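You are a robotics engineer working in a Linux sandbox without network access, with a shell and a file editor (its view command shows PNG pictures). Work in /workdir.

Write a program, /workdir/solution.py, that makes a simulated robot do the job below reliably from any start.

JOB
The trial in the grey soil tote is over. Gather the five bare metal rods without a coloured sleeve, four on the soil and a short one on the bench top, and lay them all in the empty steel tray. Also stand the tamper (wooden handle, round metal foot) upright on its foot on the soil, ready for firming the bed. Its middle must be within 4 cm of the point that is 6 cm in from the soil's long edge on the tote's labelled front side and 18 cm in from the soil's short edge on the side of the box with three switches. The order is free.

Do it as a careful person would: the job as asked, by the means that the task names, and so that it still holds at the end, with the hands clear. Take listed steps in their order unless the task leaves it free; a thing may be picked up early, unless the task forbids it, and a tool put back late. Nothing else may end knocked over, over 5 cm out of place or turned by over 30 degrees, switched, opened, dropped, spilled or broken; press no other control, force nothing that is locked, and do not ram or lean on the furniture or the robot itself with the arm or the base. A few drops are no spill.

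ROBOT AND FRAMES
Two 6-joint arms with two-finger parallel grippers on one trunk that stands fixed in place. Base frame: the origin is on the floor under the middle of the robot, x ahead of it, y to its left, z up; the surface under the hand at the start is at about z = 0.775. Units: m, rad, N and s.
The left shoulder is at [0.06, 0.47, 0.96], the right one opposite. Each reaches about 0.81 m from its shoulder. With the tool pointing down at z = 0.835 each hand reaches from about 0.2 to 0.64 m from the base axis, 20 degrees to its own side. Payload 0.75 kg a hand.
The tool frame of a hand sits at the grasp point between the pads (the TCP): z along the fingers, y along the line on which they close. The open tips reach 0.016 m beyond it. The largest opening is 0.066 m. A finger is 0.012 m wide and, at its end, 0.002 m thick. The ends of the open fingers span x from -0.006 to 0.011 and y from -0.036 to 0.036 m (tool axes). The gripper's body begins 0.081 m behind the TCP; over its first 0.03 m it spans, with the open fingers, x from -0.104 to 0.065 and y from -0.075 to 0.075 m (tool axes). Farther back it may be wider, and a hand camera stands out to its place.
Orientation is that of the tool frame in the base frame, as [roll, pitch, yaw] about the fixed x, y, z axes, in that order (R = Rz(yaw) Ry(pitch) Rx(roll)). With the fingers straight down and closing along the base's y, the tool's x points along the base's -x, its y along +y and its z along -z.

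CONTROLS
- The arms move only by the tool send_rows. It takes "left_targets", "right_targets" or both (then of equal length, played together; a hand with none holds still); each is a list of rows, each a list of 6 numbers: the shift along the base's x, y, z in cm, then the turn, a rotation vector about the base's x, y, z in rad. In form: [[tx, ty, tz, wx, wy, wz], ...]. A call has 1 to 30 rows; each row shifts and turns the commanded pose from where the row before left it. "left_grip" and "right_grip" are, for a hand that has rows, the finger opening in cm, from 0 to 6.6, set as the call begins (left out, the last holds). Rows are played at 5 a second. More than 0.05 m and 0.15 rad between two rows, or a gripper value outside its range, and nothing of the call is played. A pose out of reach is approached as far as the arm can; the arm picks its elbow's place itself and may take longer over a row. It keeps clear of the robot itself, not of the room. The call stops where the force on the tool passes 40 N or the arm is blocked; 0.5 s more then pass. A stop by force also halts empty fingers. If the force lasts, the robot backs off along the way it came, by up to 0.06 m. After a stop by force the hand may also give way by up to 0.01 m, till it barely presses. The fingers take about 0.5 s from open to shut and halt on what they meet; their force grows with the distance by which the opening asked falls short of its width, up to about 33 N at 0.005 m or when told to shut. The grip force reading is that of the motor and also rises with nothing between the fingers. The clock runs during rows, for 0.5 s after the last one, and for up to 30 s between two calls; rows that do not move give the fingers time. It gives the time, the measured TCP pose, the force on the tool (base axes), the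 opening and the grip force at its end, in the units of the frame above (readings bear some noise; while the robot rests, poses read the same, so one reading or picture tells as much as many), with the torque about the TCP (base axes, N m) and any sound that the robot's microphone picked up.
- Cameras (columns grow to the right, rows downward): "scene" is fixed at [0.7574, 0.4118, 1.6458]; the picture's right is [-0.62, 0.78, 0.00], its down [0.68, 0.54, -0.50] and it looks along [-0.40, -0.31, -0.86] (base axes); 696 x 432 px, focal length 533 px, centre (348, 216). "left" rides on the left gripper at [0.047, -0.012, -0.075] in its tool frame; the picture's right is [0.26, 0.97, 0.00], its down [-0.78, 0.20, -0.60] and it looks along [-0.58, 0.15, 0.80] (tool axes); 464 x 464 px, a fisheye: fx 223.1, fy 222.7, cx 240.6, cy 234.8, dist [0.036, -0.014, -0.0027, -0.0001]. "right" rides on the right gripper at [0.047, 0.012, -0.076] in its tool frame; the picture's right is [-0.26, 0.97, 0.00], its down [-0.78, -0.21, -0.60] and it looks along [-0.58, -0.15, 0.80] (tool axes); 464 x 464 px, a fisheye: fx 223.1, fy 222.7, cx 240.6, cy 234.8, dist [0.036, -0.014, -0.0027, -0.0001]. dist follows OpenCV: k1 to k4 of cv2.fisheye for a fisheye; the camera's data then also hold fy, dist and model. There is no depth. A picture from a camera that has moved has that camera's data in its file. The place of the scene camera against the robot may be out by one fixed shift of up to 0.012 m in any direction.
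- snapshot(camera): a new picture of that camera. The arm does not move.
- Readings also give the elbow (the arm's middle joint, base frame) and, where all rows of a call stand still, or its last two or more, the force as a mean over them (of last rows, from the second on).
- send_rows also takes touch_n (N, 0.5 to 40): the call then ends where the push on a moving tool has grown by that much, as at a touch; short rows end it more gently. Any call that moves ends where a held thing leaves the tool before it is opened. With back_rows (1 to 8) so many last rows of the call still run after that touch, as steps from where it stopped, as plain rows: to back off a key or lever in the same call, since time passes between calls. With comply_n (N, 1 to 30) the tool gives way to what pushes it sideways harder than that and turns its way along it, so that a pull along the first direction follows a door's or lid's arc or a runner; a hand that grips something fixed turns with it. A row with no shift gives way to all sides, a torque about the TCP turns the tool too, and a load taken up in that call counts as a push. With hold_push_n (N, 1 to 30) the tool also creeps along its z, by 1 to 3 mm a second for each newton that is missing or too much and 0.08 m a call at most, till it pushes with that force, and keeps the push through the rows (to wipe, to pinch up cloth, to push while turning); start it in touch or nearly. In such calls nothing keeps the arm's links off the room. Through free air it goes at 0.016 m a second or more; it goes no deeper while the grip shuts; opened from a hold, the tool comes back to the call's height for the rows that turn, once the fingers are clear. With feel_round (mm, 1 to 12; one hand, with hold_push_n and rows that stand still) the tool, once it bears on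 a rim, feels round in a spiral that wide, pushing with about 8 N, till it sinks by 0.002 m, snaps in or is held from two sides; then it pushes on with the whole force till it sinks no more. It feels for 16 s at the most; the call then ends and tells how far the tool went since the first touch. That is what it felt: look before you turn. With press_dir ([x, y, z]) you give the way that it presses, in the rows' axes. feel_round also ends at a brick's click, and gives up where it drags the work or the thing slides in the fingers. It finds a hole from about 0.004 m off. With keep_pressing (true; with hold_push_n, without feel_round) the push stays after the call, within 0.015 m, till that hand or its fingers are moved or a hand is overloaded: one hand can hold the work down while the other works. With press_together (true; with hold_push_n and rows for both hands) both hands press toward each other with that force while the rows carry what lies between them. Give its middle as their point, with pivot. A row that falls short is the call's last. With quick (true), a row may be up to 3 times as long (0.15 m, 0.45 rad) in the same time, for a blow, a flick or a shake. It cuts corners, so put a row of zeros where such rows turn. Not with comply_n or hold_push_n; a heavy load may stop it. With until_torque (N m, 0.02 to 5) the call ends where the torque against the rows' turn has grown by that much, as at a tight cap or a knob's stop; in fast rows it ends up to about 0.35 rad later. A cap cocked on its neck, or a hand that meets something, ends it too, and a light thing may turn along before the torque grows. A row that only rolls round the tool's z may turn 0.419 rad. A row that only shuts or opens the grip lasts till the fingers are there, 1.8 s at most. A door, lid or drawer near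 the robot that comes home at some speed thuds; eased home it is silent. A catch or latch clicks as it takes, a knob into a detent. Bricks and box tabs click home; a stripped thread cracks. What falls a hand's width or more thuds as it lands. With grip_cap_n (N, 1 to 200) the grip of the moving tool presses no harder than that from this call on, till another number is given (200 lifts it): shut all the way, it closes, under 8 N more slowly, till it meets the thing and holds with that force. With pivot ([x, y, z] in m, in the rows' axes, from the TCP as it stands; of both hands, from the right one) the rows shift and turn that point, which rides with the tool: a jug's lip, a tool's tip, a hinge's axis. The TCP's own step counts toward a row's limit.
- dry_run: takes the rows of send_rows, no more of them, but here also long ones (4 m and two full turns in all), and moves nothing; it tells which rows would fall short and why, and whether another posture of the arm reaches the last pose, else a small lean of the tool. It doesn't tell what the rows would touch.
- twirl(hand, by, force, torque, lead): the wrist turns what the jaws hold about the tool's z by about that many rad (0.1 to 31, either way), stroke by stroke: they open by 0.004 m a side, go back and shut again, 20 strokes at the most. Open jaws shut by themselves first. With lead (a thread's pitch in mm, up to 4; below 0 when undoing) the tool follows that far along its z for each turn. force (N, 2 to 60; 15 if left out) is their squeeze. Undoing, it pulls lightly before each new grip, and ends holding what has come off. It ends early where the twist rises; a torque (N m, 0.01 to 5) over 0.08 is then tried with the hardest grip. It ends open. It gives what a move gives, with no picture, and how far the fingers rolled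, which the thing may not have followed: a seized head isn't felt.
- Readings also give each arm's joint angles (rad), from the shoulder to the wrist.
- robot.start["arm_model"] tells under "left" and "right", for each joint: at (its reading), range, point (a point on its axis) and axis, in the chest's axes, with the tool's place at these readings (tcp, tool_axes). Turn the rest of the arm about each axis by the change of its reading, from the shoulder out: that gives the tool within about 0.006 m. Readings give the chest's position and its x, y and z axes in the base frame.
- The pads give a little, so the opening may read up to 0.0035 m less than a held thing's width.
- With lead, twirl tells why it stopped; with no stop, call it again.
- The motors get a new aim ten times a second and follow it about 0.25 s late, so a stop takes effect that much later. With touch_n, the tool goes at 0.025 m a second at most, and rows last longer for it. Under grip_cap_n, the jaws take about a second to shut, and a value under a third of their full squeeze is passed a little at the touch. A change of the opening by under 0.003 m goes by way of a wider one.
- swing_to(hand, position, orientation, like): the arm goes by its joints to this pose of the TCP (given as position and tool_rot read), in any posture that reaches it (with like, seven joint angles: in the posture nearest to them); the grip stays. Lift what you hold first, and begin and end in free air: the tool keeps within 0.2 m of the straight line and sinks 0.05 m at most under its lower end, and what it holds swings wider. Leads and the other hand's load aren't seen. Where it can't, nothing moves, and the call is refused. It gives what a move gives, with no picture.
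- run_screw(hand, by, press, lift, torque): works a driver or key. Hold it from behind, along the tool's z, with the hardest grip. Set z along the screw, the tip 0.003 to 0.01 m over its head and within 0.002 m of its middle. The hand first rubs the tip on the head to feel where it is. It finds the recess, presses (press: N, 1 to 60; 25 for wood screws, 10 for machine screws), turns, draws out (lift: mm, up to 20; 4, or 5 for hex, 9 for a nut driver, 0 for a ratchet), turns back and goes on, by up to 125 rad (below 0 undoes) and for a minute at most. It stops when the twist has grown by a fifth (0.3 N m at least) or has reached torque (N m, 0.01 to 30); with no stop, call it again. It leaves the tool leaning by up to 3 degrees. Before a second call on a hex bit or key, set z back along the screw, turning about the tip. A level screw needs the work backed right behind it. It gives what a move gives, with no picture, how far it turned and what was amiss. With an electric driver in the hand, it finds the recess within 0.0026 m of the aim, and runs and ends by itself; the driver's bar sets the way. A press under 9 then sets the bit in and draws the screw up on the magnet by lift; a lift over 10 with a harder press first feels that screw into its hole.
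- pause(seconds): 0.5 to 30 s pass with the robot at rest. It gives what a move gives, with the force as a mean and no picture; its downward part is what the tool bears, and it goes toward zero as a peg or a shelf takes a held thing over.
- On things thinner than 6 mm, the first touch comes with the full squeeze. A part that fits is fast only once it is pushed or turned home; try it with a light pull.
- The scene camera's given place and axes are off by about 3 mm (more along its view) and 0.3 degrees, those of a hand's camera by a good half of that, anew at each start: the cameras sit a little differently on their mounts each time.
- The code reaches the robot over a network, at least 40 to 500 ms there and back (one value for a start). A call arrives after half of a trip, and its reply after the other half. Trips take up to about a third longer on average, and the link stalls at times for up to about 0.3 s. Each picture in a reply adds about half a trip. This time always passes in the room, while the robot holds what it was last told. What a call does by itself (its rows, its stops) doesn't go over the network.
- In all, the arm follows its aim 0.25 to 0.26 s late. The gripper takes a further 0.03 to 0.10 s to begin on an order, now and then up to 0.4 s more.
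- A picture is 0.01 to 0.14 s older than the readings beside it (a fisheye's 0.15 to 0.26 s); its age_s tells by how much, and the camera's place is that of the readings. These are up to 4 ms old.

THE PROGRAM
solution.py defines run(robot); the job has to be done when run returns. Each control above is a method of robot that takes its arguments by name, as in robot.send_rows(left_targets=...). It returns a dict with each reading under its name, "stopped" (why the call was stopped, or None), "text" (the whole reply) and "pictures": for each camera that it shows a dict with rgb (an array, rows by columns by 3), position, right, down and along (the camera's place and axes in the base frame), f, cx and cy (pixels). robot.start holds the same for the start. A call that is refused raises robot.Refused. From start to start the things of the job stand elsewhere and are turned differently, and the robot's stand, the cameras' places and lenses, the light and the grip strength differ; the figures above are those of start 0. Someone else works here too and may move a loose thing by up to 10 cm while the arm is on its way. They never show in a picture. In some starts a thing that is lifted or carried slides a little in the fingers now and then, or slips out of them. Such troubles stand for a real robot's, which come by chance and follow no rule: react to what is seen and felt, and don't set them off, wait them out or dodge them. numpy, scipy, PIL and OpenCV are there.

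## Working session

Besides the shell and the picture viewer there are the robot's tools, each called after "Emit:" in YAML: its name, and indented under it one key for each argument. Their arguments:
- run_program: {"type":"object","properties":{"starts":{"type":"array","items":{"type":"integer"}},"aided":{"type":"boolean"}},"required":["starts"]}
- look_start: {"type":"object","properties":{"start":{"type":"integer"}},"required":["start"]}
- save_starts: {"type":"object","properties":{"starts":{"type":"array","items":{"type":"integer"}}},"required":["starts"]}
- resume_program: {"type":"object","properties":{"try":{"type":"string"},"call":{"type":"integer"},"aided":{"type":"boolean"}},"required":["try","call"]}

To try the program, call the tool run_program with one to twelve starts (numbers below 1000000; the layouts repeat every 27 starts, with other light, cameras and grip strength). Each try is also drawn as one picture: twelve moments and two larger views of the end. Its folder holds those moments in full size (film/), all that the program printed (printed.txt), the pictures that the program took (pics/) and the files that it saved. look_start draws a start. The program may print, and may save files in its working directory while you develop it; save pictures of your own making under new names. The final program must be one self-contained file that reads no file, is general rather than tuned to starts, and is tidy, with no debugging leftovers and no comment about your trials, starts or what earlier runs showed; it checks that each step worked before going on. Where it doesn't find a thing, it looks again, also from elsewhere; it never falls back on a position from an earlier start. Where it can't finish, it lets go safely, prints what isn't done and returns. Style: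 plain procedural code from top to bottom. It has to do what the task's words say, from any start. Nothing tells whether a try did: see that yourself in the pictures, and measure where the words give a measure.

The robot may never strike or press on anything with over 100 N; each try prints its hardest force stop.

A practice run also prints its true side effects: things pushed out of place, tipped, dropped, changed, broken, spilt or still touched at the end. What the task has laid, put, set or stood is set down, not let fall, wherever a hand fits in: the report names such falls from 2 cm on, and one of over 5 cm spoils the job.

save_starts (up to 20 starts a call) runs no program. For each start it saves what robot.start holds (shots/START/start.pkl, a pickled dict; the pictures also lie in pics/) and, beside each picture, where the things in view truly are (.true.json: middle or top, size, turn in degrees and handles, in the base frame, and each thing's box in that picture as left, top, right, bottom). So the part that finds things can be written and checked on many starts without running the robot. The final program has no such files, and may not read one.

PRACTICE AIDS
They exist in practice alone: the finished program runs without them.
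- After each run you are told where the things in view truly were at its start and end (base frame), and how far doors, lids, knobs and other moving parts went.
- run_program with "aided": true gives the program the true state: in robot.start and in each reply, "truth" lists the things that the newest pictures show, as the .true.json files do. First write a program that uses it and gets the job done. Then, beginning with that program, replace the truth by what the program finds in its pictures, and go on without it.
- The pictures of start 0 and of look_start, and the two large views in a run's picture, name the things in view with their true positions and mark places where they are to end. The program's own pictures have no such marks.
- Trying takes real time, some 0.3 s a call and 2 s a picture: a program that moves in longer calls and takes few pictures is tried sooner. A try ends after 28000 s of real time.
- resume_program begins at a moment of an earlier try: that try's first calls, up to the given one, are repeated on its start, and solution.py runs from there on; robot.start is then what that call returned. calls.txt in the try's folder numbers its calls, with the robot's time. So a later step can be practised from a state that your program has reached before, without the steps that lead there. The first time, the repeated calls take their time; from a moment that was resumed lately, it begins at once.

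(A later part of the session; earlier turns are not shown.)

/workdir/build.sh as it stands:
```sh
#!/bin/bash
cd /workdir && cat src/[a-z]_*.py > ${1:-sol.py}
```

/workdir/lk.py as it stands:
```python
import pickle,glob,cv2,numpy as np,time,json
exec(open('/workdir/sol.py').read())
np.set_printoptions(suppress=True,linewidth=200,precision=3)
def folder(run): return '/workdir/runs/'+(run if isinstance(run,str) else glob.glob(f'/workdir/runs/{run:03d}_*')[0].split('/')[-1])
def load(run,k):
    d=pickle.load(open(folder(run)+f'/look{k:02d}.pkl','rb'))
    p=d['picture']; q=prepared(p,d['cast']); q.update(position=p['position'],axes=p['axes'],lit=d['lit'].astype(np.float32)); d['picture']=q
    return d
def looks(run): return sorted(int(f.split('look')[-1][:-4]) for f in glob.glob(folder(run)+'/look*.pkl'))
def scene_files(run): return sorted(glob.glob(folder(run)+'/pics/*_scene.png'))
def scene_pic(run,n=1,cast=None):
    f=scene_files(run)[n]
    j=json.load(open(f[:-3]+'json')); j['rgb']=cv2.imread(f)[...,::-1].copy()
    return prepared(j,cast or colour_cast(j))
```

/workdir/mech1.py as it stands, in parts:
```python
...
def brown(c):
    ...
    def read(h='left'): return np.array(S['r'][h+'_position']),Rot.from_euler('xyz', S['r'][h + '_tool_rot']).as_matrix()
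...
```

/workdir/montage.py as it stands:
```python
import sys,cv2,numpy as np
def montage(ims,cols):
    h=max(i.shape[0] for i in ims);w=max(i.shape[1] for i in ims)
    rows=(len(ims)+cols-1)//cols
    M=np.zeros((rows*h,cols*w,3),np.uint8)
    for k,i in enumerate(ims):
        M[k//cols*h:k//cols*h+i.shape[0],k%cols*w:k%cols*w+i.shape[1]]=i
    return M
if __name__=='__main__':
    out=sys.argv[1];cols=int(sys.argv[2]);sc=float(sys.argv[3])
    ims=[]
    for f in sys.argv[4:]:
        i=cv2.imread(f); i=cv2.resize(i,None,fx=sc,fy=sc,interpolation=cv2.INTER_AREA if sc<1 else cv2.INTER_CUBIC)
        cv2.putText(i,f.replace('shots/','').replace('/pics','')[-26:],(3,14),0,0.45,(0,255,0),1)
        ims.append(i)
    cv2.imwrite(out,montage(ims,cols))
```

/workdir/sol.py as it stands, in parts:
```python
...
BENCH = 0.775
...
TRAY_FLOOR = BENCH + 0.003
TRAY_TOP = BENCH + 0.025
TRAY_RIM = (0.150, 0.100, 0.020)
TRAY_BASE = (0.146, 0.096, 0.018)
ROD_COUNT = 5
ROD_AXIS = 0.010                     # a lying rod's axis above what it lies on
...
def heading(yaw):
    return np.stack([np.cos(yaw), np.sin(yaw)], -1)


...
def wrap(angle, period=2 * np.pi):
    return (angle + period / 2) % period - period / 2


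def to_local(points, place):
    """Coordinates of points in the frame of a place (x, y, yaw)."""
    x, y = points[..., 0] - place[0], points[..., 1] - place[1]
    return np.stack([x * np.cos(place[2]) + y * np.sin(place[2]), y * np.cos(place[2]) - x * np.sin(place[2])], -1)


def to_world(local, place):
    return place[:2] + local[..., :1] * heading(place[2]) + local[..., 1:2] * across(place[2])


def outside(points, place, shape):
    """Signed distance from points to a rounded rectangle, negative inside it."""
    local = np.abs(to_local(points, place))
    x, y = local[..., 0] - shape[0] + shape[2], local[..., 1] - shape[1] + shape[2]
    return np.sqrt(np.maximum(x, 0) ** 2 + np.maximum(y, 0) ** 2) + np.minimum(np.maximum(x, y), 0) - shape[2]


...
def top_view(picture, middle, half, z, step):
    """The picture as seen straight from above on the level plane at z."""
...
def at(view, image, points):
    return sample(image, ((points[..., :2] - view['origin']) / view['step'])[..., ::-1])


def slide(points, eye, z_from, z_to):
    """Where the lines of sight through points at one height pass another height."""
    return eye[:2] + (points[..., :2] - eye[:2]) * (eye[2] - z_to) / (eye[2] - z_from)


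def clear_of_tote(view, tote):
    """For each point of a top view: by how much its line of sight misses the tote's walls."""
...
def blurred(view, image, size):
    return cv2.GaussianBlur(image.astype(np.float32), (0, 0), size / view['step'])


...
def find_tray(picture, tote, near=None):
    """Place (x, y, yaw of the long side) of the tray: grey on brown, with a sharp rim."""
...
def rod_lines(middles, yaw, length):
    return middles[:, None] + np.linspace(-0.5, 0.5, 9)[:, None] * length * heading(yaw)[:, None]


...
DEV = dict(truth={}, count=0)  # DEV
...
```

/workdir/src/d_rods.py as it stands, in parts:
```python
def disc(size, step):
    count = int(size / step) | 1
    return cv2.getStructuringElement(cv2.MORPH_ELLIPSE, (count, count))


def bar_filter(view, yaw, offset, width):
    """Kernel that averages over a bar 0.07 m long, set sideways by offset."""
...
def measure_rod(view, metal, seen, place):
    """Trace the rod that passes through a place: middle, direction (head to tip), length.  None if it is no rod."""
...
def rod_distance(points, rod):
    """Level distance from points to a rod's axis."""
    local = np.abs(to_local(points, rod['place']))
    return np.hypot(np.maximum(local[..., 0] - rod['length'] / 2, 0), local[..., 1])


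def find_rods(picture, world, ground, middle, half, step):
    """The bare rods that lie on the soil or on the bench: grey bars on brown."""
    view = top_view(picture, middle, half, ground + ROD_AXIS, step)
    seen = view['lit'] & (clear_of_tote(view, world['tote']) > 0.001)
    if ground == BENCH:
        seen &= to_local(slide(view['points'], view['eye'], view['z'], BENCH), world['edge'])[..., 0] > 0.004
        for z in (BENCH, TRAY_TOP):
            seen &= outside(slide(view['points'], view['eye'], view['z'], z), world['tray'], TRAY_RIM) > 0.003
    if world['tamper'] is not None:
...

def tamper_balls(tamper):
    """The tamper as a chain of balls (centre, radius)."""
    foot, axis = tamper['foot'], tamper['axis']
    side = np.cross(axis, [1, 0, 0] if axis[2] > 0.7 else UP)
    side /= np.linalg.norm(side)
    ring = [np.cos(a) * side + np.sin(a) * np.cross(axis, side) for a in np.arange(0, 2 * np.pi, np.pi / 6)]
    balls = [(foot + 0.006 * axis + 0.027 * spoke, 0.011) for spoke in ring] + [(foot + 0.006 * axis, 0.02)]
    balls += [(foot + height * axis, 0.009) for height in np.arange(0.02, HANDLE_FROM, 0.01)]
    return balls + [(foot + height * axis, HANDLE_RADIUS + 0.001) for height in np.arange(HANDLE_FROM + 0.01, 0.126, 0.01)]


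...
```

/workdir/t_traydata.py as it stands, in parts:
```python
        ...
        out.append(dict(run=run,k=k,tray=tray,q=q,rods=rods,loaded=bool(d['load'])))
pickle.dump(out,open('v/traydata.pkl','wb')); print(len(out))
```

View /workdir/v/trays.png

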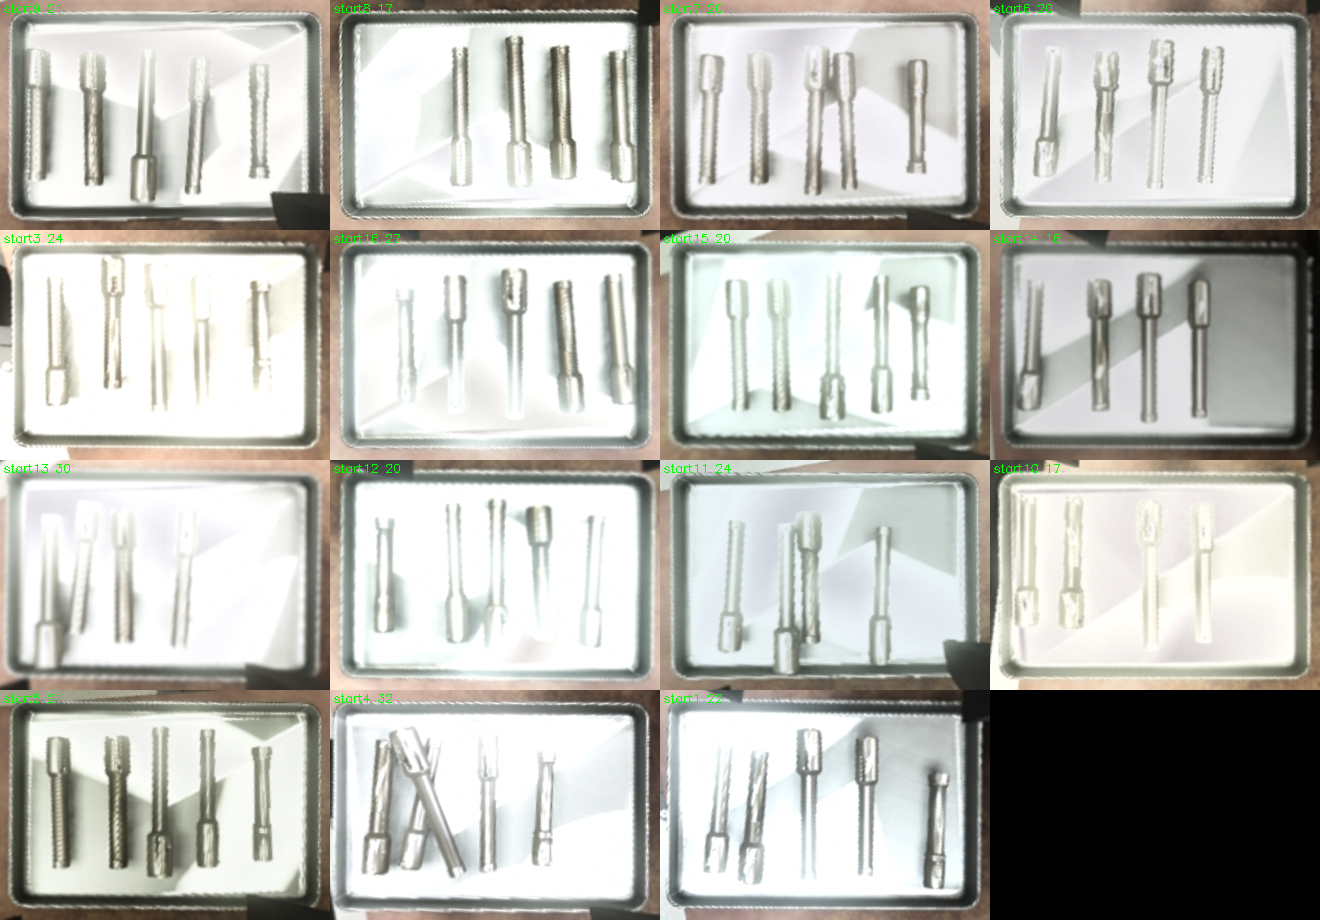

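```bash
cd /workdir && python3 - <<'EOF'
import re
s=open('src/d_rods.py').read()
old=s[s.index("def find_rods("):s.index("def tamper_balls(")]
new='''def trace_rods(view, metal, seen, ground):
    """The rods in a top view's map of metal."""
    yaws = np.arange(0, np.pi, np.pi / 30)
    ridges = np.array([cv2.filter2D(metal, -1, bar_filter(view, yaw, 0, 0.012) - bar_filter(view, yaw, 0.016, 0.005) / 2
                                    - bar_filter(view, yaw, -0.016, 0.005) / 2, borderType=cv2.BORDER_CONSTANT)
                       for yaw in yaws])
    strength, rods = ridges.max(0), []
    for _ in range(14):
        peak = np.unravel_index(np.argmax(strength), strength.shape)
        if strength[peak] < 0.42:
            break
        place = np.r_[view['points'][peak][:2], yaws[np.argmax(ridges[:, peak[0], peak[1]])]]
        rod = measure_rod(view, metal, seen, place)
        if rod is not None:
            shortest = 0.085 if all(rod['ends_seen']) else 0.05
            fresh = all(rod_distance(rod['place'], other) > 0.01 for other in rods)
            if shortest < rod['length'] < 0.17 and 0.008 < rod['width'] < 0.028 and fresh:
                rods.append(dict(rod, ground=ground, strength=strength[peak]))
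            strength[rod_distance(view['points'], rod) < 0.014] = 0
        strength[rod_distance(view['points'], dict(place=place, length=0.05)) < 0.012] = 0
    return rods


def clear_of_tamper(view, tamper):
    """Which points of a top view the tamper doesn't hide."""
    clear = np.ones_like(view['lit'])
    for centre, radius in tamper_balls(tamper) if tamper else []:
        clear &= np.linalg.norm(slide(view['points'], view['eye'], view['z'], centre[2]) - centre[:2], axis=-1) > radius
    return clear


def find_rods(picture, world, ground, middle, half, step):
    """The bare rods that lie on the soil or on the bench: grey bars on brown."""
    view = top_view(picture, middle, half, ground + ROD_AXIS, step)
    seen = view['lit'] & (clear_of_tote(view, world['tote']) > 0.001) & clear_of_tamper(view, world['tamper'])
    if ground == BENCH:
        seen &= to_local(slide(view['points'], view['eye'], view['z'], BENCH), world['edge'])[..., 0] > 0.004
        for z in (BENCH, TRAY_TOP):
            seen &= outside(slide(view['points'], view['eye'], view['z'], z), world['tray'], TRAY_RIM) > 0.003
    grey = ((view['brown'] < 0.5) & seen).astype(np.uint8)
    seen &= cv2.dilate(cv2.morphologyEx(grey, cv2.MORPH_OPEN, disc(0.065, step)), disc(0.008, step)) == 0
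    return trace_rods(view, (np.clip(1.5 - 2 * view['brown'], 0, 1) * seen).astype(np.float32), seen, ground)


def find_laid_rods(picture, world):
    """The rods in the tray: bars that are darker than its shiny floor, but for their highlights."""
    view = top_view(picture, world['tray'][:2], (0.18, 0.18), TRAY_FLOOR + ROD_AXIS, 0.001)
    seen = view['lit'] & clear_of_tamper(view, world['tamper'])
    for z, margin in ((TRAY_FLOOR, 0.011), (TRAY_TOP, 0.011)):
        seen &= outside(slide(view['points'], view['eye'], view['z'], z), world['tray'], TRAY_RIM) < -margin

    def brightest(image, size):
        return cv2.dilate(np.where(seen, image, -9).astype(np.float32), disc(size, view['step']))

    light = blurred(view, view['log'].mean(-1), 0.0007)
    floor, rods = -brightest(-brightest(light, 0.04), 0.04), brightest(-brightest(-light, P[0]), P[0])
    depth = np.where(seen, floor - rods, 0)
    metal = np.clip(depth / np.clip(P[1] * brightest(depth, P[2]), P[3], P[4]), 0, 1).astype(np.float32)
    DEV['metal'] = metal  # DEV
    return trace_rods(view, metal, seen, TRAY_FLOOR)


'''
open('src/d_rods.py','w').write(s.replace(old,new))
EOF
./build.sh
cat > t_laid.py <<'EOF'
from lk import *
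import lk,sys
from montage import montage
D=[e for e in pickle.load(open('v/traydata.pkl','rb')) if not e['loaded']]
PICS={}
def test(P,show=False,sub=1):
    lk.P=P; tp=fn=fp=0; ims=[]; errs=[]
    for e in D[::sub]:
        key=(e['run'],e['k'])
        if key not in PICS: PICS[key]=load(*key)['picture']
        f=find_laid_rods(PICS[key],dict(tray=e['tray'],tamper=None))
        used=set(); bad=0
        for r in e['rods']:
            m=[i for i,x in enumerate(f) if abs(to_local(x['place'],r)[1])<0.008 and abs(to_local(x['place'],r)[0])<0.04 and abs(wrap(x['place'][2]-r[2],np.pi))<0.2]
            if m: tp+=1; used|=set(m[:1]); errs.append(np.r_[to_local(f[m[0]]['place'],r)*1000,np.degrees(wrap(f[m[0]]['place'][2]-r[2],np.pi))])
            else: fn+=1; bad=1
        fp+=len(f)-len(used); bad|=len(f)>len(used)
        if bad and show:
            v=top_view(PICS[key],e['tray'][:2],(0.18,0.18),TRAY_FLOOR+ROD_AXIS,0.001)
            im=np.clip(np.exp(v['log'])-12,0,255).astype(np.uint8)[...,::-1].copy()
            mt=cv2.cvtColor((DEV['metal']*255).astype(np.uint8),cv2.COLOR_GRAY2BGR)
            for x in f:
                a,b=[tuple(int(q) for q in ((x['place'][:2]+s*x['length']/2*heading(x['place'][2])-v['origin'])/0.001)[::-1]) for s in (-1,1)]
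                cv2.line(mt,a,b,(0,0,255),2)
            im=np.hstack([im,mt]); cv2.putText(im,'%s %d'%key,(3,14),0,0.5,(0,255,0),1); ims.append(cv2.resize(im,None,fx=0.6,fy=0.6,interpolation=cv2.INTER_AREA))
    print(P,'found',tp,'missed',fn,'false',fp,'err sd',np.std(errs,0).round(1),'max',np.abs(errs).max(0).round(1),flush=True)
    if ims: cv2.imwrite('v/laid.png',montage(ims[:15],3))
if __name__=='__main__':
    test([0.012,0.5,0.02,0.03,0.25],True)
EOF
time python3 t_laid.py
```

```text
[0.012, 0.5, 0.02, 0.03, 0.25] found 215 missed 82 false 242 err sd [6.7 2.9 2.7] max [22.8  7.8 10.8]
real	0m37.782s
user	0m37.549s
sys	0m0.980s
```

View /workdir/v/laid.png

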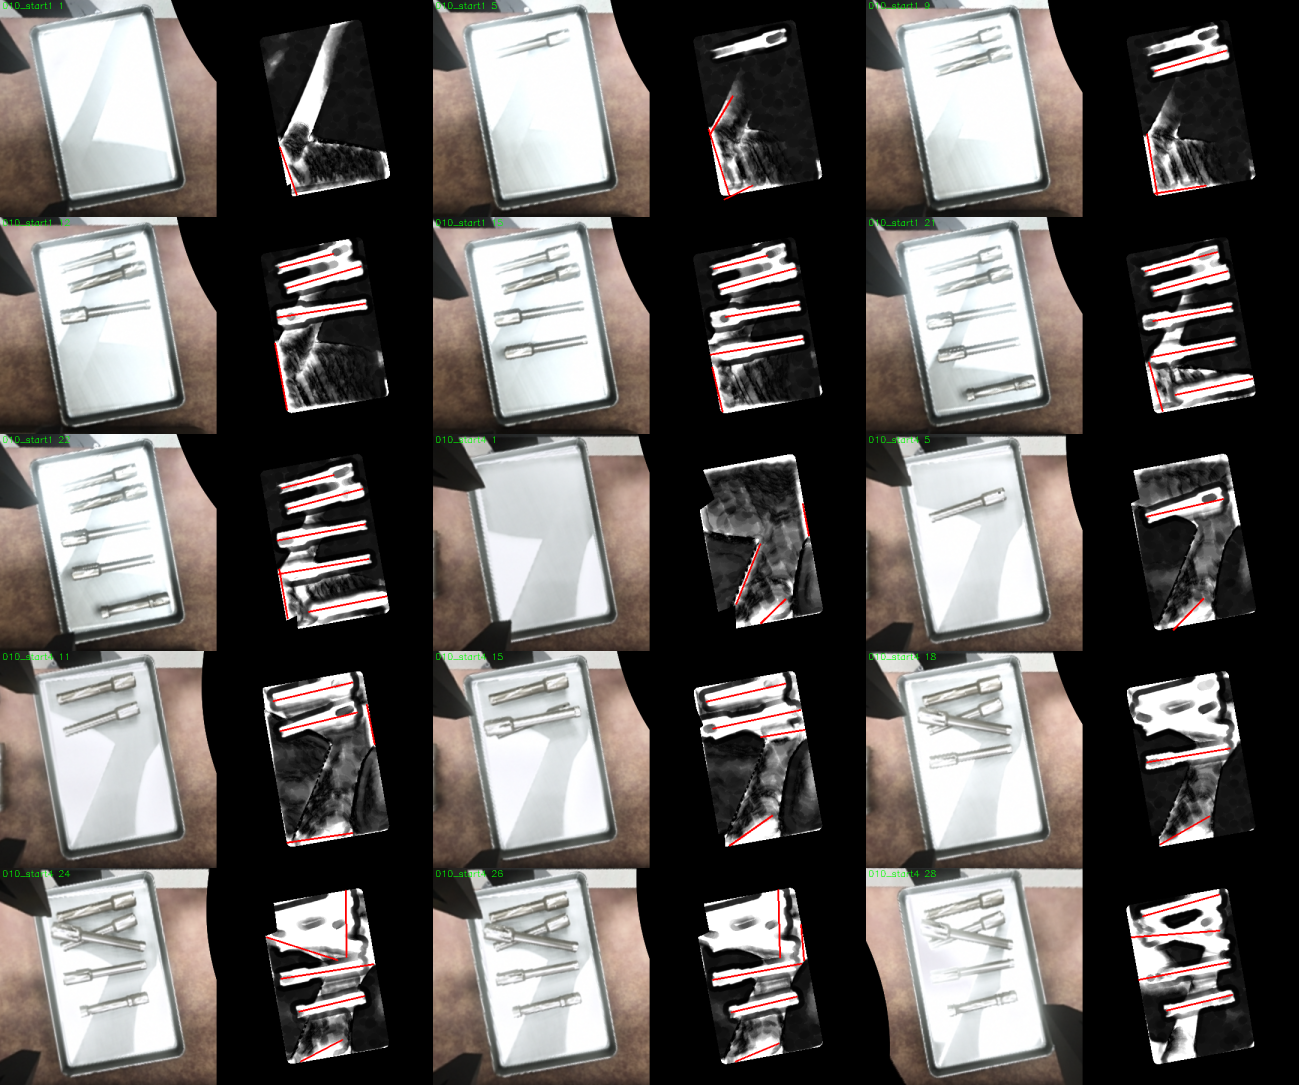

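```bash
cd /workdir && cp exp/src_run011/d_rods.py /tmp/d_old.py && python3 - <<'EOF'
s=open('src/d_rods.py').read()
old=s[s.index("def trace_rods("):s.index("def tamper_balls(")]
new='''def clear_of_tamper(view, tamper):
    """Which points of a top view the tamper doesn't hide."""
    clear = np.ones_like(view['lit'])
    for centre, radius in tamper_balls(tamper) if tamper else []:
        clear &= np.linalg.norm(slide(view['points'], view['eye'], view['z'], centre[2]) - centre[:2], axis=-1) > radius
    return clear


def find_rods(picture, world, ground, middle, half, step):
    """The bare rods that lie on the soil or on the bench: grey bars on brown."""
    view = top_view(picture, middle, half, ground + ROD_AXIS, step)
    seen = view['lit'] & (clear_of_tote(view, world['tote']) > 0.001) & clear_of_tamper(view, world['tamper'])
    if ground == BENCH:
        seen &= to_local(slide(view['points'], view['eye'], view['z'], BENCH), world['edge'])[..., 0] > 0.004
        for z in (BENCH, TRAY_TOP):
            seen &= outside(slide(view['points'], view['eye'], view['z'], z), world['tray'], TRAY_RIM) > 0.003
    grey = ((view['brown'] < 0.5) & seen).astype(np.uint8)
    seen &= cv2.dilate(cv2.morphologyEx(grey, cv2.MORPH_OPEN, disc(0.065, step)), disc(0.008, step)) == 0
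    metal = (np.clip(1.5 - 2 * view['brown'], 0, 1) * seen).astype(np.float32)
    yaws = np.arange(0, np.pi, np.pi / 30)
    ridges = np.array([cv2.filter2D(metal, -1, bar_filter(view, yaw, 0, 0.012) - bar_filter(view, yaw, 0.016, 0.005) / 2
                                    - bar_filter(view, yaw, -0.016, 0.005) / 2, borderType=cv2.BORDER_CONSTANT)
                       for yaw in yaws])
    strength, rods = ridges.max(0), []
    for _ in range(14):
        peak = np.unravel_index(np.argmax(strength), strength.shape)
        if strength[peak] < 0.42:
            break
        place = np.r_[view['points'][peak][:2], yaws[np.argmax(ridges[:, peak[0], peak[1]])]]
        rod = measure_rod(view, metal, seen, place)
        if rod is not None:
            shortest = 0.085 if all(rod['ends_seen']) else 0.05
            fresh = all(rod_distance(rod['place'], other) > 0.01 for other in rods)
            if shortest < rod['length'] < 0.17 and 0.008 < rod['width'] < 0.028 and fresh:
                rods.append(dict(rod, ground=ground, strength=strength[peak]))
            strength[rod_distance(view['points'], rod) < 0.014] = 0
        strength[rod_distance(view['points'], dict(place=place, length=0.05)) < 0.012] = 0
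    return rods


def find_laid_rods(picture, world):
    """The rods in the tray.  On its shiny floor they show as two long dark edges with streaks between them."""
    tray = world['tray']
    view = top_view(picture, tray[:2], (0.17, 0.17), TRAY_FLOOR + ROD_AXIS, 0.001)
    seen = view['lit'] & clear_of_tamper(view, world['tamper']) & (outside(view['points'], tray, TRAY_RIM) < -P[0])
    layers = np.dstack([blurred(view, view['log'].mean(-1), P[1]), seen]).astype(np.float32)
    found = []
    for yaw in np.arange(0, np.pi, np.pi / 60):
        points = to_world(view['points'][..., :2] - tray[:2], np.r_[tray[:2], yaw])
        light, known = np.moveaxis(at(view, layers, points), -1, 0)
        slope = np.gradient(light, axis=1) * (known > 0.99)
        slope /= np.abs(slope) + P[2]
        falling, rising = [cv2.blur(cv2.dilate(way * slope, np.ones((1, P[3]))), (1, 115)) for way in (-1, 1)]
        streaks = np.minimum(*[cv2.blur(cv2.dilate(way * slope, np.ones((1, 9))), (1, 115)) for way in (-1, 1)])
        strength = (np.minimum(np.roll(falling, P[4], axis=1), np.roll(rising, -P[4], axis=1)) + P[5] * streaks) / (1 + P[5])
        strength = cv2.blur(strength, (3, 15))
        peaks = (strength == cv2.dilate(strength, np.ones((41, 9)))) & (strength > P[6])
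        found += [dict(place=np.r_[spot, yaw], length=0.125, ground=TRAY_FLOOR, strength=value, ends_seen=[True, True])
                  for spot, value in zip(points[peaks], strength[peaks])]
    rods = []
    for rod in sorted(found, key=lambda rod: -rod['strength']):
        line = rod_lines(rod['place'][None, :2], rod['place'][2:], 0.11)[0]
        covered = np.any([rod_distance(line, other) < 0.014 for other in rods] + [np.zeros(len(line))], axis=0)
        if covered.mean() < 0.5 and outside(line, tray, TRAY_BASE).max() < -0.003:
            rods.append(rod)
    return rods


'''
open('src/d_rods.py','w').write(s.replace(old,new))
EOF
./build.sh
cat > t_laid.py <<'EOF'
from lk import *
import lk,sys
from montage import montage
D=[e for e in pickle.load(open('v/traydata.pkl','rb')) if not e['loaded']]
PICS={}
def test(P,show=None,sub=1):
    lk.P=P; T=[];F=[]; ims=[]; errs=[]
    for e in D[::sub]:
        key=(e['run'],e['k'])
        if key not in PICS: PICS[key]=load(*key)['picture']
        f=find_laid_rods(PICS[key],dict(tray=e['tray'],tamper=None))
        used=set(); t=[]
        for r in e['rods']:
            m=[i for i,x in enumerate(f) if abs(to_local(x['place'],r)[1])<0.008 and abs(to_local(x['place'],r)[0])<0.04 and abs(wrap(x['place'][2]-r[2],np.pi))<0.2]
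            t.append(f[m[0]]['strength'] if m else 0)
            if m: used|=set(m[:1]); errs.append(np.r_[to_local(f[m[0]]['place'],r)*1000,np.degrees(wrap(f[m[0]]['place'][2]-r[2],np.pi))])
        ff=[x['strength'] for i,x in enumerate(f) if i not in used]; T+=t; F+=ff
        if show and (min(t+[1])<show or max(ff+[0])>show):
            v=top_view(PICS[key],e['tray'][:2],(0.18,0.18),TRAY_FLOOR+ROD_AXIS,0.001)
            im=np.clip(np.exp(v['log'])-12,0,255).astype(np.uint8)[...,::-1].copy()
            for x in f:
                if x['strength']<show-0.1: continue
                a,b=[tuple(int(q) for q in ((x['place'][:2]+s*x['length']/2*heading(x['place'][2])-v['origin'])/0.001)[::-1]) for s in (-1,1)]
                cv2.line(im,a,b,(0,0,255) if x['strength']>show else (255,0,0),1); cv2.putText(im,'%.2f'%x['strength'],b,0,0.4,(0,0,255),1)
            cv2.putText(im,'%s %d'%key,(3,14),0,0.5,(0,255,0),1); ims.append(cv2.resize(im,None,fx=0.8,fy=0.8,interpolation=cv2.INTER_AREA))
    T=np.array(T);F=np.array(F)
    best=min(((T<th).sum()+(F>=th).sum(),round(th,2),(T<th).sum(),(F>=th).sum()) for th in np.arange(0.1,0.9,0.02))
    print(P,'n',len(T),'errors,threshold,missed,false',[float(b) for b in best],'true pct',np.percentile(T,[2,5,10,50]).round(2),'err sd',np.std(errs,0).round(1),flush=True)
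    if ims: cv2.imwrite('v/laid.png',montage(ims[::max(1,len(ims)//15)][:15],5))
if __name__=='__main__':
    base=[0.008,0.0007,0.02,5,9,0.5,0.1]
    test(base,sub=2)
    for i,vals in ((0,(0.012,)),(1,(0.0012,)),(2,(0.008,0.05)),(3,(3,7)),(4,(8,10)),(5,(0,1.5))):
        for v in vals:
            P=list(base);P[i]=v;test(P,sub=2)
EOF
time python3 t_laid.py
```

```text
[0.008, 0.0007, 0.02, 5, 9, 0.5, 0.1] n 152 errors,threshold,missed,false [46.0, 0.48, 25.0, 21.0] true pct [0.   0.   0.   0.72] err sd [9.7 2.8 3.2]
[0.012, 0.0007, 0.02, 5, 9, 0.5, 0.1] n 152 errors,threshold,missed,false [48.0, 0.48, 27.0, 21.0] true pct [0.   0.   0.   0.72] err sd [9.5 2.8 3.2]
[0.008, 0.0012, 0.02, 5, 9, 0.5, 0.1] n 152 errors,threshold,missed,false [51.0, 0.46, 29.0, 22.0] true pct [0.   0.   0.   0.68] err sd [10.5  3.1  3.5]
[0.008, 0.0007, 0.008, 5, 9, 0.5, 0.1] n 152 errors,threshold,missed,false [50.0, 0.64, 29.0, 21.0] true pct [0.   0.   0.   0.84] err sd [9.6 3.1 3.5]
[0.008, 0.0007, 0.05, 5, 9, 0.5, 0.1] n 152 errors,threshold,missed,false [48.0, 0.38, 31.0, 17.0] true pct [0.   0.   0.   0.54] err sd [10.5  2.6  3.2]
[0.008, 0.0007, 0.02, 3, 9, 0.5, 0.1] n 152 errors,threshold,missed,false [52.0, 0.44, 30.0, 22.0] true pct [0.   0.   0.   0.65] err sd [12.1  2.6  3.2]
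[0.008, 0.0007, 0.02, 7, 9, 0.5, 0.1] n 152 errors,threshold,missed,false [49.0, 0.56, 29.0, 20.0] true pct [0.   0.   0.   0.74] err sd [8.6 2.8 3.3]
[0.008, 0.0007, 0.02, 5, 8, 0.5, 0.1] n 152 errors,threshold,missed,false [56.0, 0.5, 31.0, 25.0] true pct [0.  0.  0.  0.7] err sd [9.9 3.5 3.7]
[0.008, 0.0007, 0.02, 5, 10, 0.5, 0.1] n 152 errors,threshold,missed,false [40.0, 0.5, 26.0, 14.0] true pct [0.   0.   0.   0.71] err sd [9.7 2.7 3.6]
[0.008, 0.0007, 0.02, 5, 9, 0, 0.1] n 152 errors,threshold,missed,false [48.0, 0.46, 24.0, 24.0] true pct [0.   0.   0.   0.73] err sd [11.6  2.6  3.2]
[0.008, 0.0007, 0.02, 5, 9, 1.5, 0.1] n 152 errors,threshold,missed,false [53.0, 0.54, 30.0, 23.0] true pct [0.   0.   0.   0.71] err sd [8.2 3.1 3.5]
real	8m36.330s
user	8m49.369s
sys	0m24.619s
```

```bash
cd /workdir && time python3 -c "
from t_laid import *
test([0.008,0.0007,0.02,5,10,0.5,0.1],0.48,2)"
```

```text
[0.008, 0.0007, 0.02, 5, 10, 0.5, 0.1] n 152 errors,threshold,missed,false [40.0, 0.5, 26.0, 14.0] true pct [0.   0.   0.   0.71] err sd [9.7 2.7 3.6]
real	1m1.219s
user	1m2.930s
sys	0m2.255s
```

View /workdir/v/laid.png

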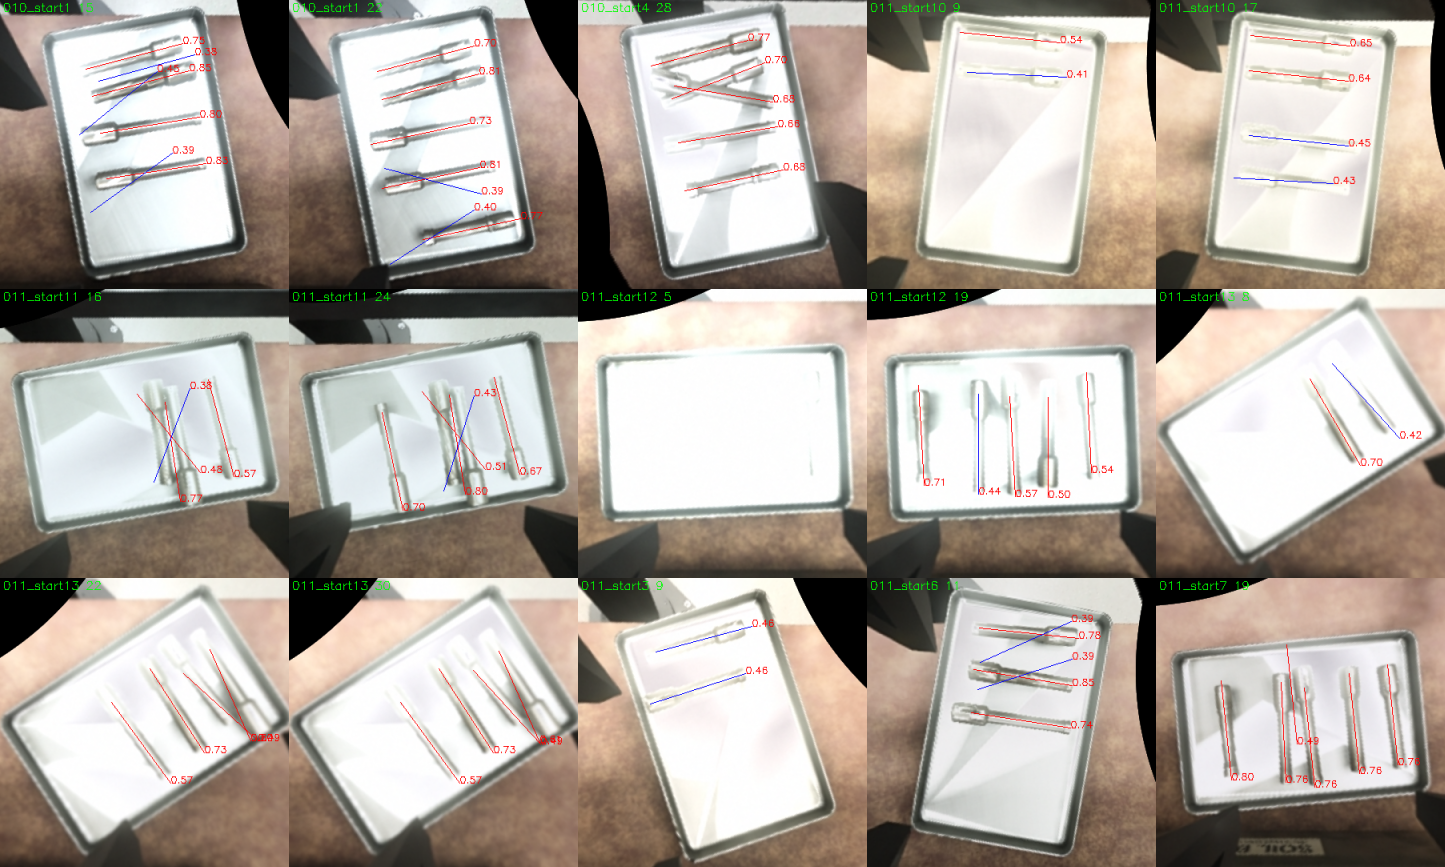

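```bash
cd /workdir && python3 - <<'EOF'
s=open('src/d_rods.py').read()
old=s[s.index("def find_laid_rods("):s.index("def tamper_balls(")]
new='''def find_laid_rods(picture, world):
    """The rods in the tray.  On its shiny floor each shows as two long edges that darken toward each other."""
    tray = world['tray']
    view = top_view(picture, tray[:2], (0.16, 0.16), TRAY_FLOOR + ROD_AXIS, 0.001)
    seen = view['lit'] & clear_of_tamper(view, world['tamper']) & (outside(view['points'], tray, TRAY_RIM) < -0.008)
    layers = np.dstack([blurred(view, view['log'].mean(-1), 0.0007), seen]).astype(np.float32)
    local = (view['points'][..., :2] - tray[:2]).astype(np.float32)
    places, spots, edges = [], [], []
    for yaw in np.arange(0, np.pi, np.pi / 60):
        points = to_world(local, np.r_[tray[:2], yaw].astype(np.float32))
        light, known = np.moveaxis(at(view, layers, points), -1, 0)
        slope = np.gradient(light, axis=1) * (known > 0.99)
        slope /= np.abs(slope) + P[0]
        sides = [np.roll(cv2.dilate(way * slope, np.ones((1, P[1]))), -P[2] * way, axis=1) for way in (-1, 1)]
        strength = cv2.blur(np.minimum(*[cv2.blur(side, (1, 115)) for side in sides]), (3, 15))
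        for row, column in np.argwhere((strength == cv2.dilate(strength, np.ones((41, 9)))) & (strength > 0.25)):
            rows, columns = np.arange(row - 57, row + 58) % len(light), (column + np.array([[-10], [10]])) % len(light)
            if outside(points[rows, column], tray, TRAY_BASE).max() < -0.003:
                places.append(np.r_[points[row, column], yaw])
                spots.append(points[rows, columns])
                edges.append([side[rows, column] for side in sides])
    rods, spots, edges = [], np.array(spots), np.array(edges)
    while len(edges) and len(rods) < ROD_COUNT:
        strength = edges.mean(-1).min(-1)
        if strength.max() < P[4]:
            break
        rods.append(dict(place=places[np.argmax(strength)], length=0.125, ends_seen=[True, True], ground=TRAY_FLOOR,
                         strength=strength.max()))
        edges *= rod_distance(spots, rods[-1]) > P[3]
    return rods


'''
open('src/d_rods.py','w').write(s.replace(old,new))
EOF
./build.sh
python3 - <<'EOF'
s=open('t_laid.py').read()
s=s.replace("PICS={}\n","""PICS={}
S=[]
for run in sorted({e['run'] for e in D}):
    e=[e for e in D if e['run']==run][-1]; pic=scene_pic(run,-1); w=load(run,e['k'])['world']
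    tray,q=find_tray(pic,w['tote'],e['tray']); S.append(dict(e,k=0,tray=tray)); PICS[(run,0)]=pic
""").replace("def test(P,show=None,sub=1):","def test(P,show=None,sub=1,D=D):")
s=s[:s.index("if __name__")]
open('t_laid.py','w').write(s)
EOF
time python3 -c "
from t_laid import *
test([0.02,5,10,0.0135,0.2],None,3)
test([0.01,5,10,0.0135,0.2],None,3)
test([0.02,5,10,0.0135,0.2],0.35,1,S)"
```

```text
[0.02, 5, 10, 0.0135, 0.2] n 96 errors,threshold,missed,false [28.0, 0.34, 16.0, 12.0] true pct [0.   0.   0.   0.76] err sd [10.6  2.8  3.2]
[0.01, 5, 10, 0.0135, 0.2] n 96 errors,threshold,missed,false [28.0, 0.44, 16.0, 12.0] true pct [0.   0.   0.   0.86] err sd [10.5  2.8  3.1]
[0.02, 5, 10, 0.0135, 0.2] n 69 errors,threshold,missed,false [53.0, 0.8, 46.0, 7.0] true pct [0.   0.   0.   0.67] err sd [15.   3.8  4. ]
real	0m47.126s
user	0m50.332s
sys	0m2.530s
```

View /workdir/v/laid.png

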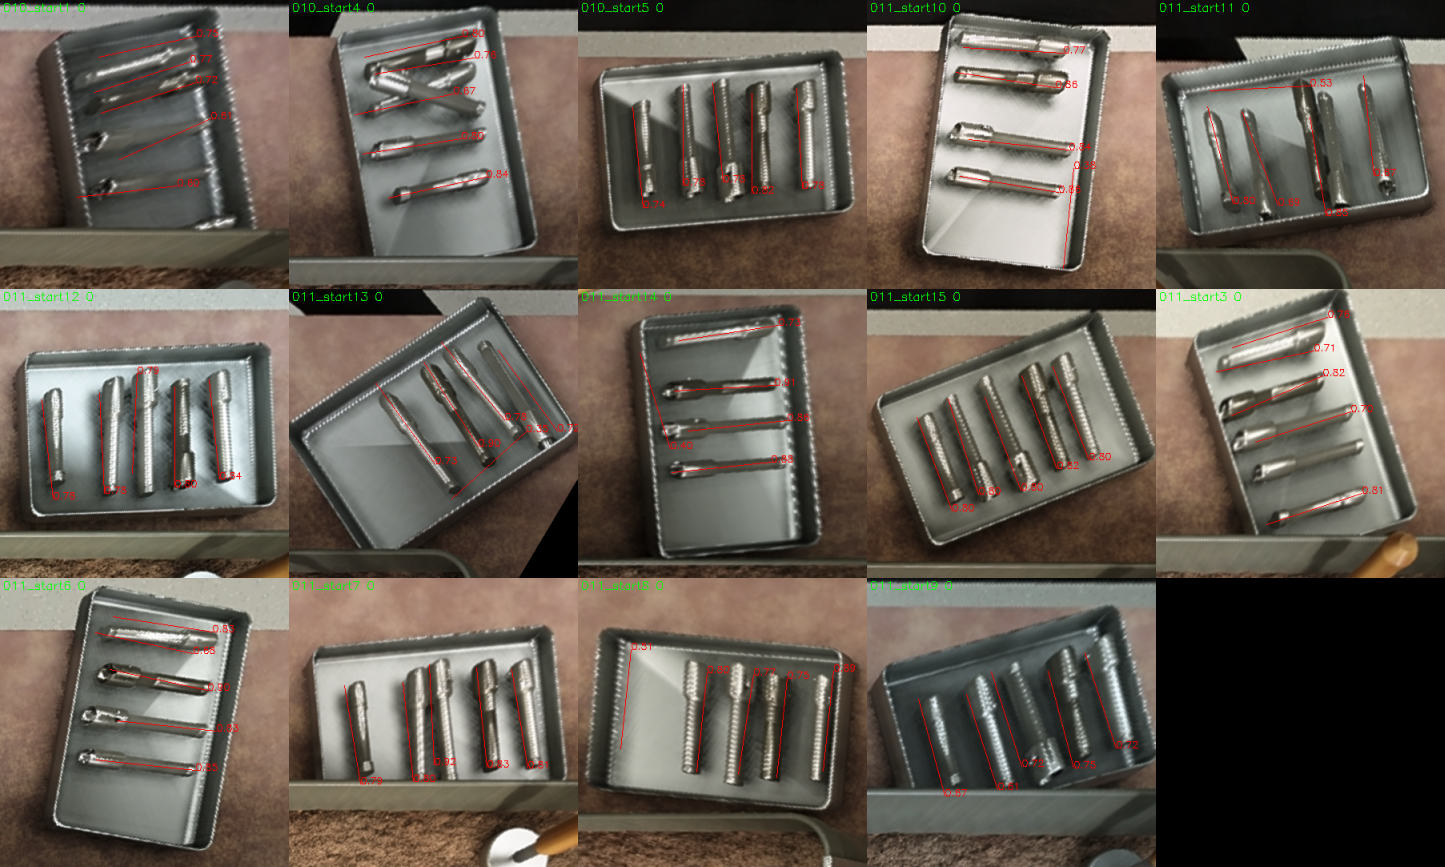

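```bash
cd /workdir && cat > t5.py <<'EOF'
from t_laid import *
ims=[]
H=[[e for e in D if e['run']==s['run']][-1] for s in S]
for e in S+H:
    key=(e['run'],e['k'])
    if key not in PICS: PICS[key]=load(*key)['picture']
    v=top_view(PICS[key],e['tray'][:2],(0.16,0.16),TRAY_FLOOR+ROD_AXIS,0.0015)
    inside=(outside(v['points'],e['tray'],TRAY_RIM)<-0.008)&v['lit']
    w=blurred(v,v['log'][...,0]-v['log'][...,2],0.0015); w=w-np.median(w[inside])
    im=np.clip(60+w*1500,0,255).astype(np.uint8)*inside
    ims.append(cv2.cvtColor(im.astype(np.uint8),cv2.COLOR_GRAY2BGR))
cv2.imwrite('v/laid.png',montage(ims,6))
EOF
python3 t5.py
```

```text
(no output)
```

View /workdir/v/laid.png

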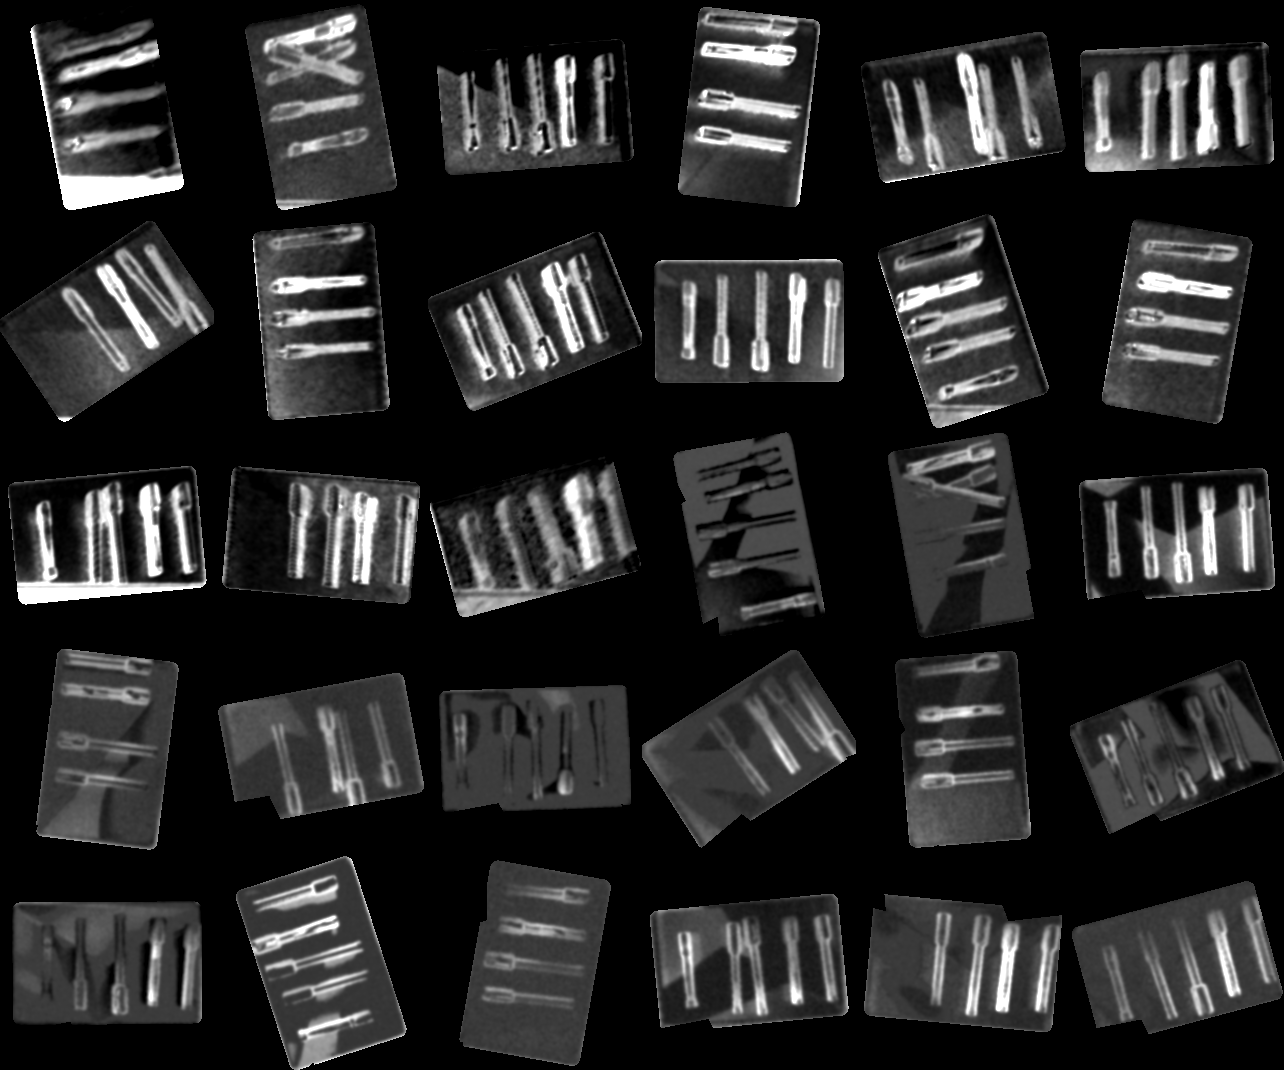

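```bash
cd /workdir && python3 - <<'EOF'
s=open('src/d_rods.py').read()
s=s.replace("""    layers = np.dstack([blurred(view, view['log'].mean(-1), 0.0007), seen]).astype(np.float32)
""","""    seen &= clear_of_tote(view, world['tote']) > 0.003
    layers = np.dstack([blurred(view, P[5] * view['log'].mean(-1) + P[6] * (view['log'][..., 2] - view['log'][..., 0]), P[7]), seen]).astype(np.float32)
""")
open('src/d_rods.py','w').write(s)
s=open('t_laid.py').read()
s=s.replace("dict(tray=e['tray'],tamper=None)","dict(tray=e['tray'],tamper=None,tote=TOTE[e['run']])").replace("S=[]\n","S=[];TOTE={}\n").replace("    tray,q=find","    TOTE[run]=w['tote']; tray,q=find")
open('t_laid.py','w').write(s)
EOF
./build.sh
time python3 -c "
from t_laid import *
test([0.02,5,10,0.0135,0.2,0,4,0.001],None,1,S)
test([0.02,5,10,0.0135,0.2,0,8,0.0015],None,1,S)
test([0.02,7,10,0.0135,0.2,0,4,0.0015],None,1,S)
test([0.02,7,11,0.0145,0.2,0,4,0.0015],0.3,1,S)
test([0.02,7,10,0.0135,0.2,1,0,0.0007],None,3)
test([0.02,7,10,0.0135,0.2,1,2,0.0007],None,3)
test([0.02,7,11,0.0145,0.2,1,2,0.001],None,3)
"
```

```text
[0.02, 5, 10, 0.0135, 0.2, 0, 4, 0.001] n 69 errors,threshold,missed,false [20.0, 0.32, 10.0, 10.0] true pct [0.   0.   0.   0.74] err sd [10.6  3.   3.9]
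[0.02, 5, 10, 0.0135, 0.2, 0, 8, 0.0015] n 69 errors,threshold,missed,false [21.0, 0.34, 10.0, 11.0] true pct [0.   0.   0.   0.83] err sd [10.3  3.1  4.1]
[0.02, 7, 10, 0.0135, 0.2, 0, 4, 0.0015] n 69 errors,threshold,missed,false [21.0, 0.4, 11.0, 10.0] true pct [0.   0.   0.   0.73] err sd [10.   3.2  3.9]
[0.02, 7, 11, 0.0145, 0.2, 0, 4, 0.0015] n 69 errors,threshold,missed,false [21.0, 0.38, 11.0, 10.0] true pct [0.   0.   0.   0.72] err sd [10.3  3.1  3.8]
[0.02, 7, 10, 0.0135, 0.2, 1, 0, 0.0007] n 96 errors,threshold,missed,false [32.0, 0.44, 18.0, 14.0] true pct [0.   0.   0.   0.77] err sd [9.5 2.7 3.7]
[0.02, 7, 10, 0.0135, 0.2, 1, 2, 0.0007] n 96 errors,threshold,missed,false [30.0, 0.44, 17.0, 13.0] true pct [0.  0.  0.  0.8] err sd [10.6  2.6  3.4]
[0.02, 7, 11, 0.0145, 0.2, 1, 2, 0.001] n 96 errors,threshold,missed,false [31.0, 0.54, 20.0, 11.0] true pct [0.   0.   0.   0.78] err sd [10.8  2.7  3.1]
real	1m44.829s
user	1m51.242s
sys	0m4.735s
```

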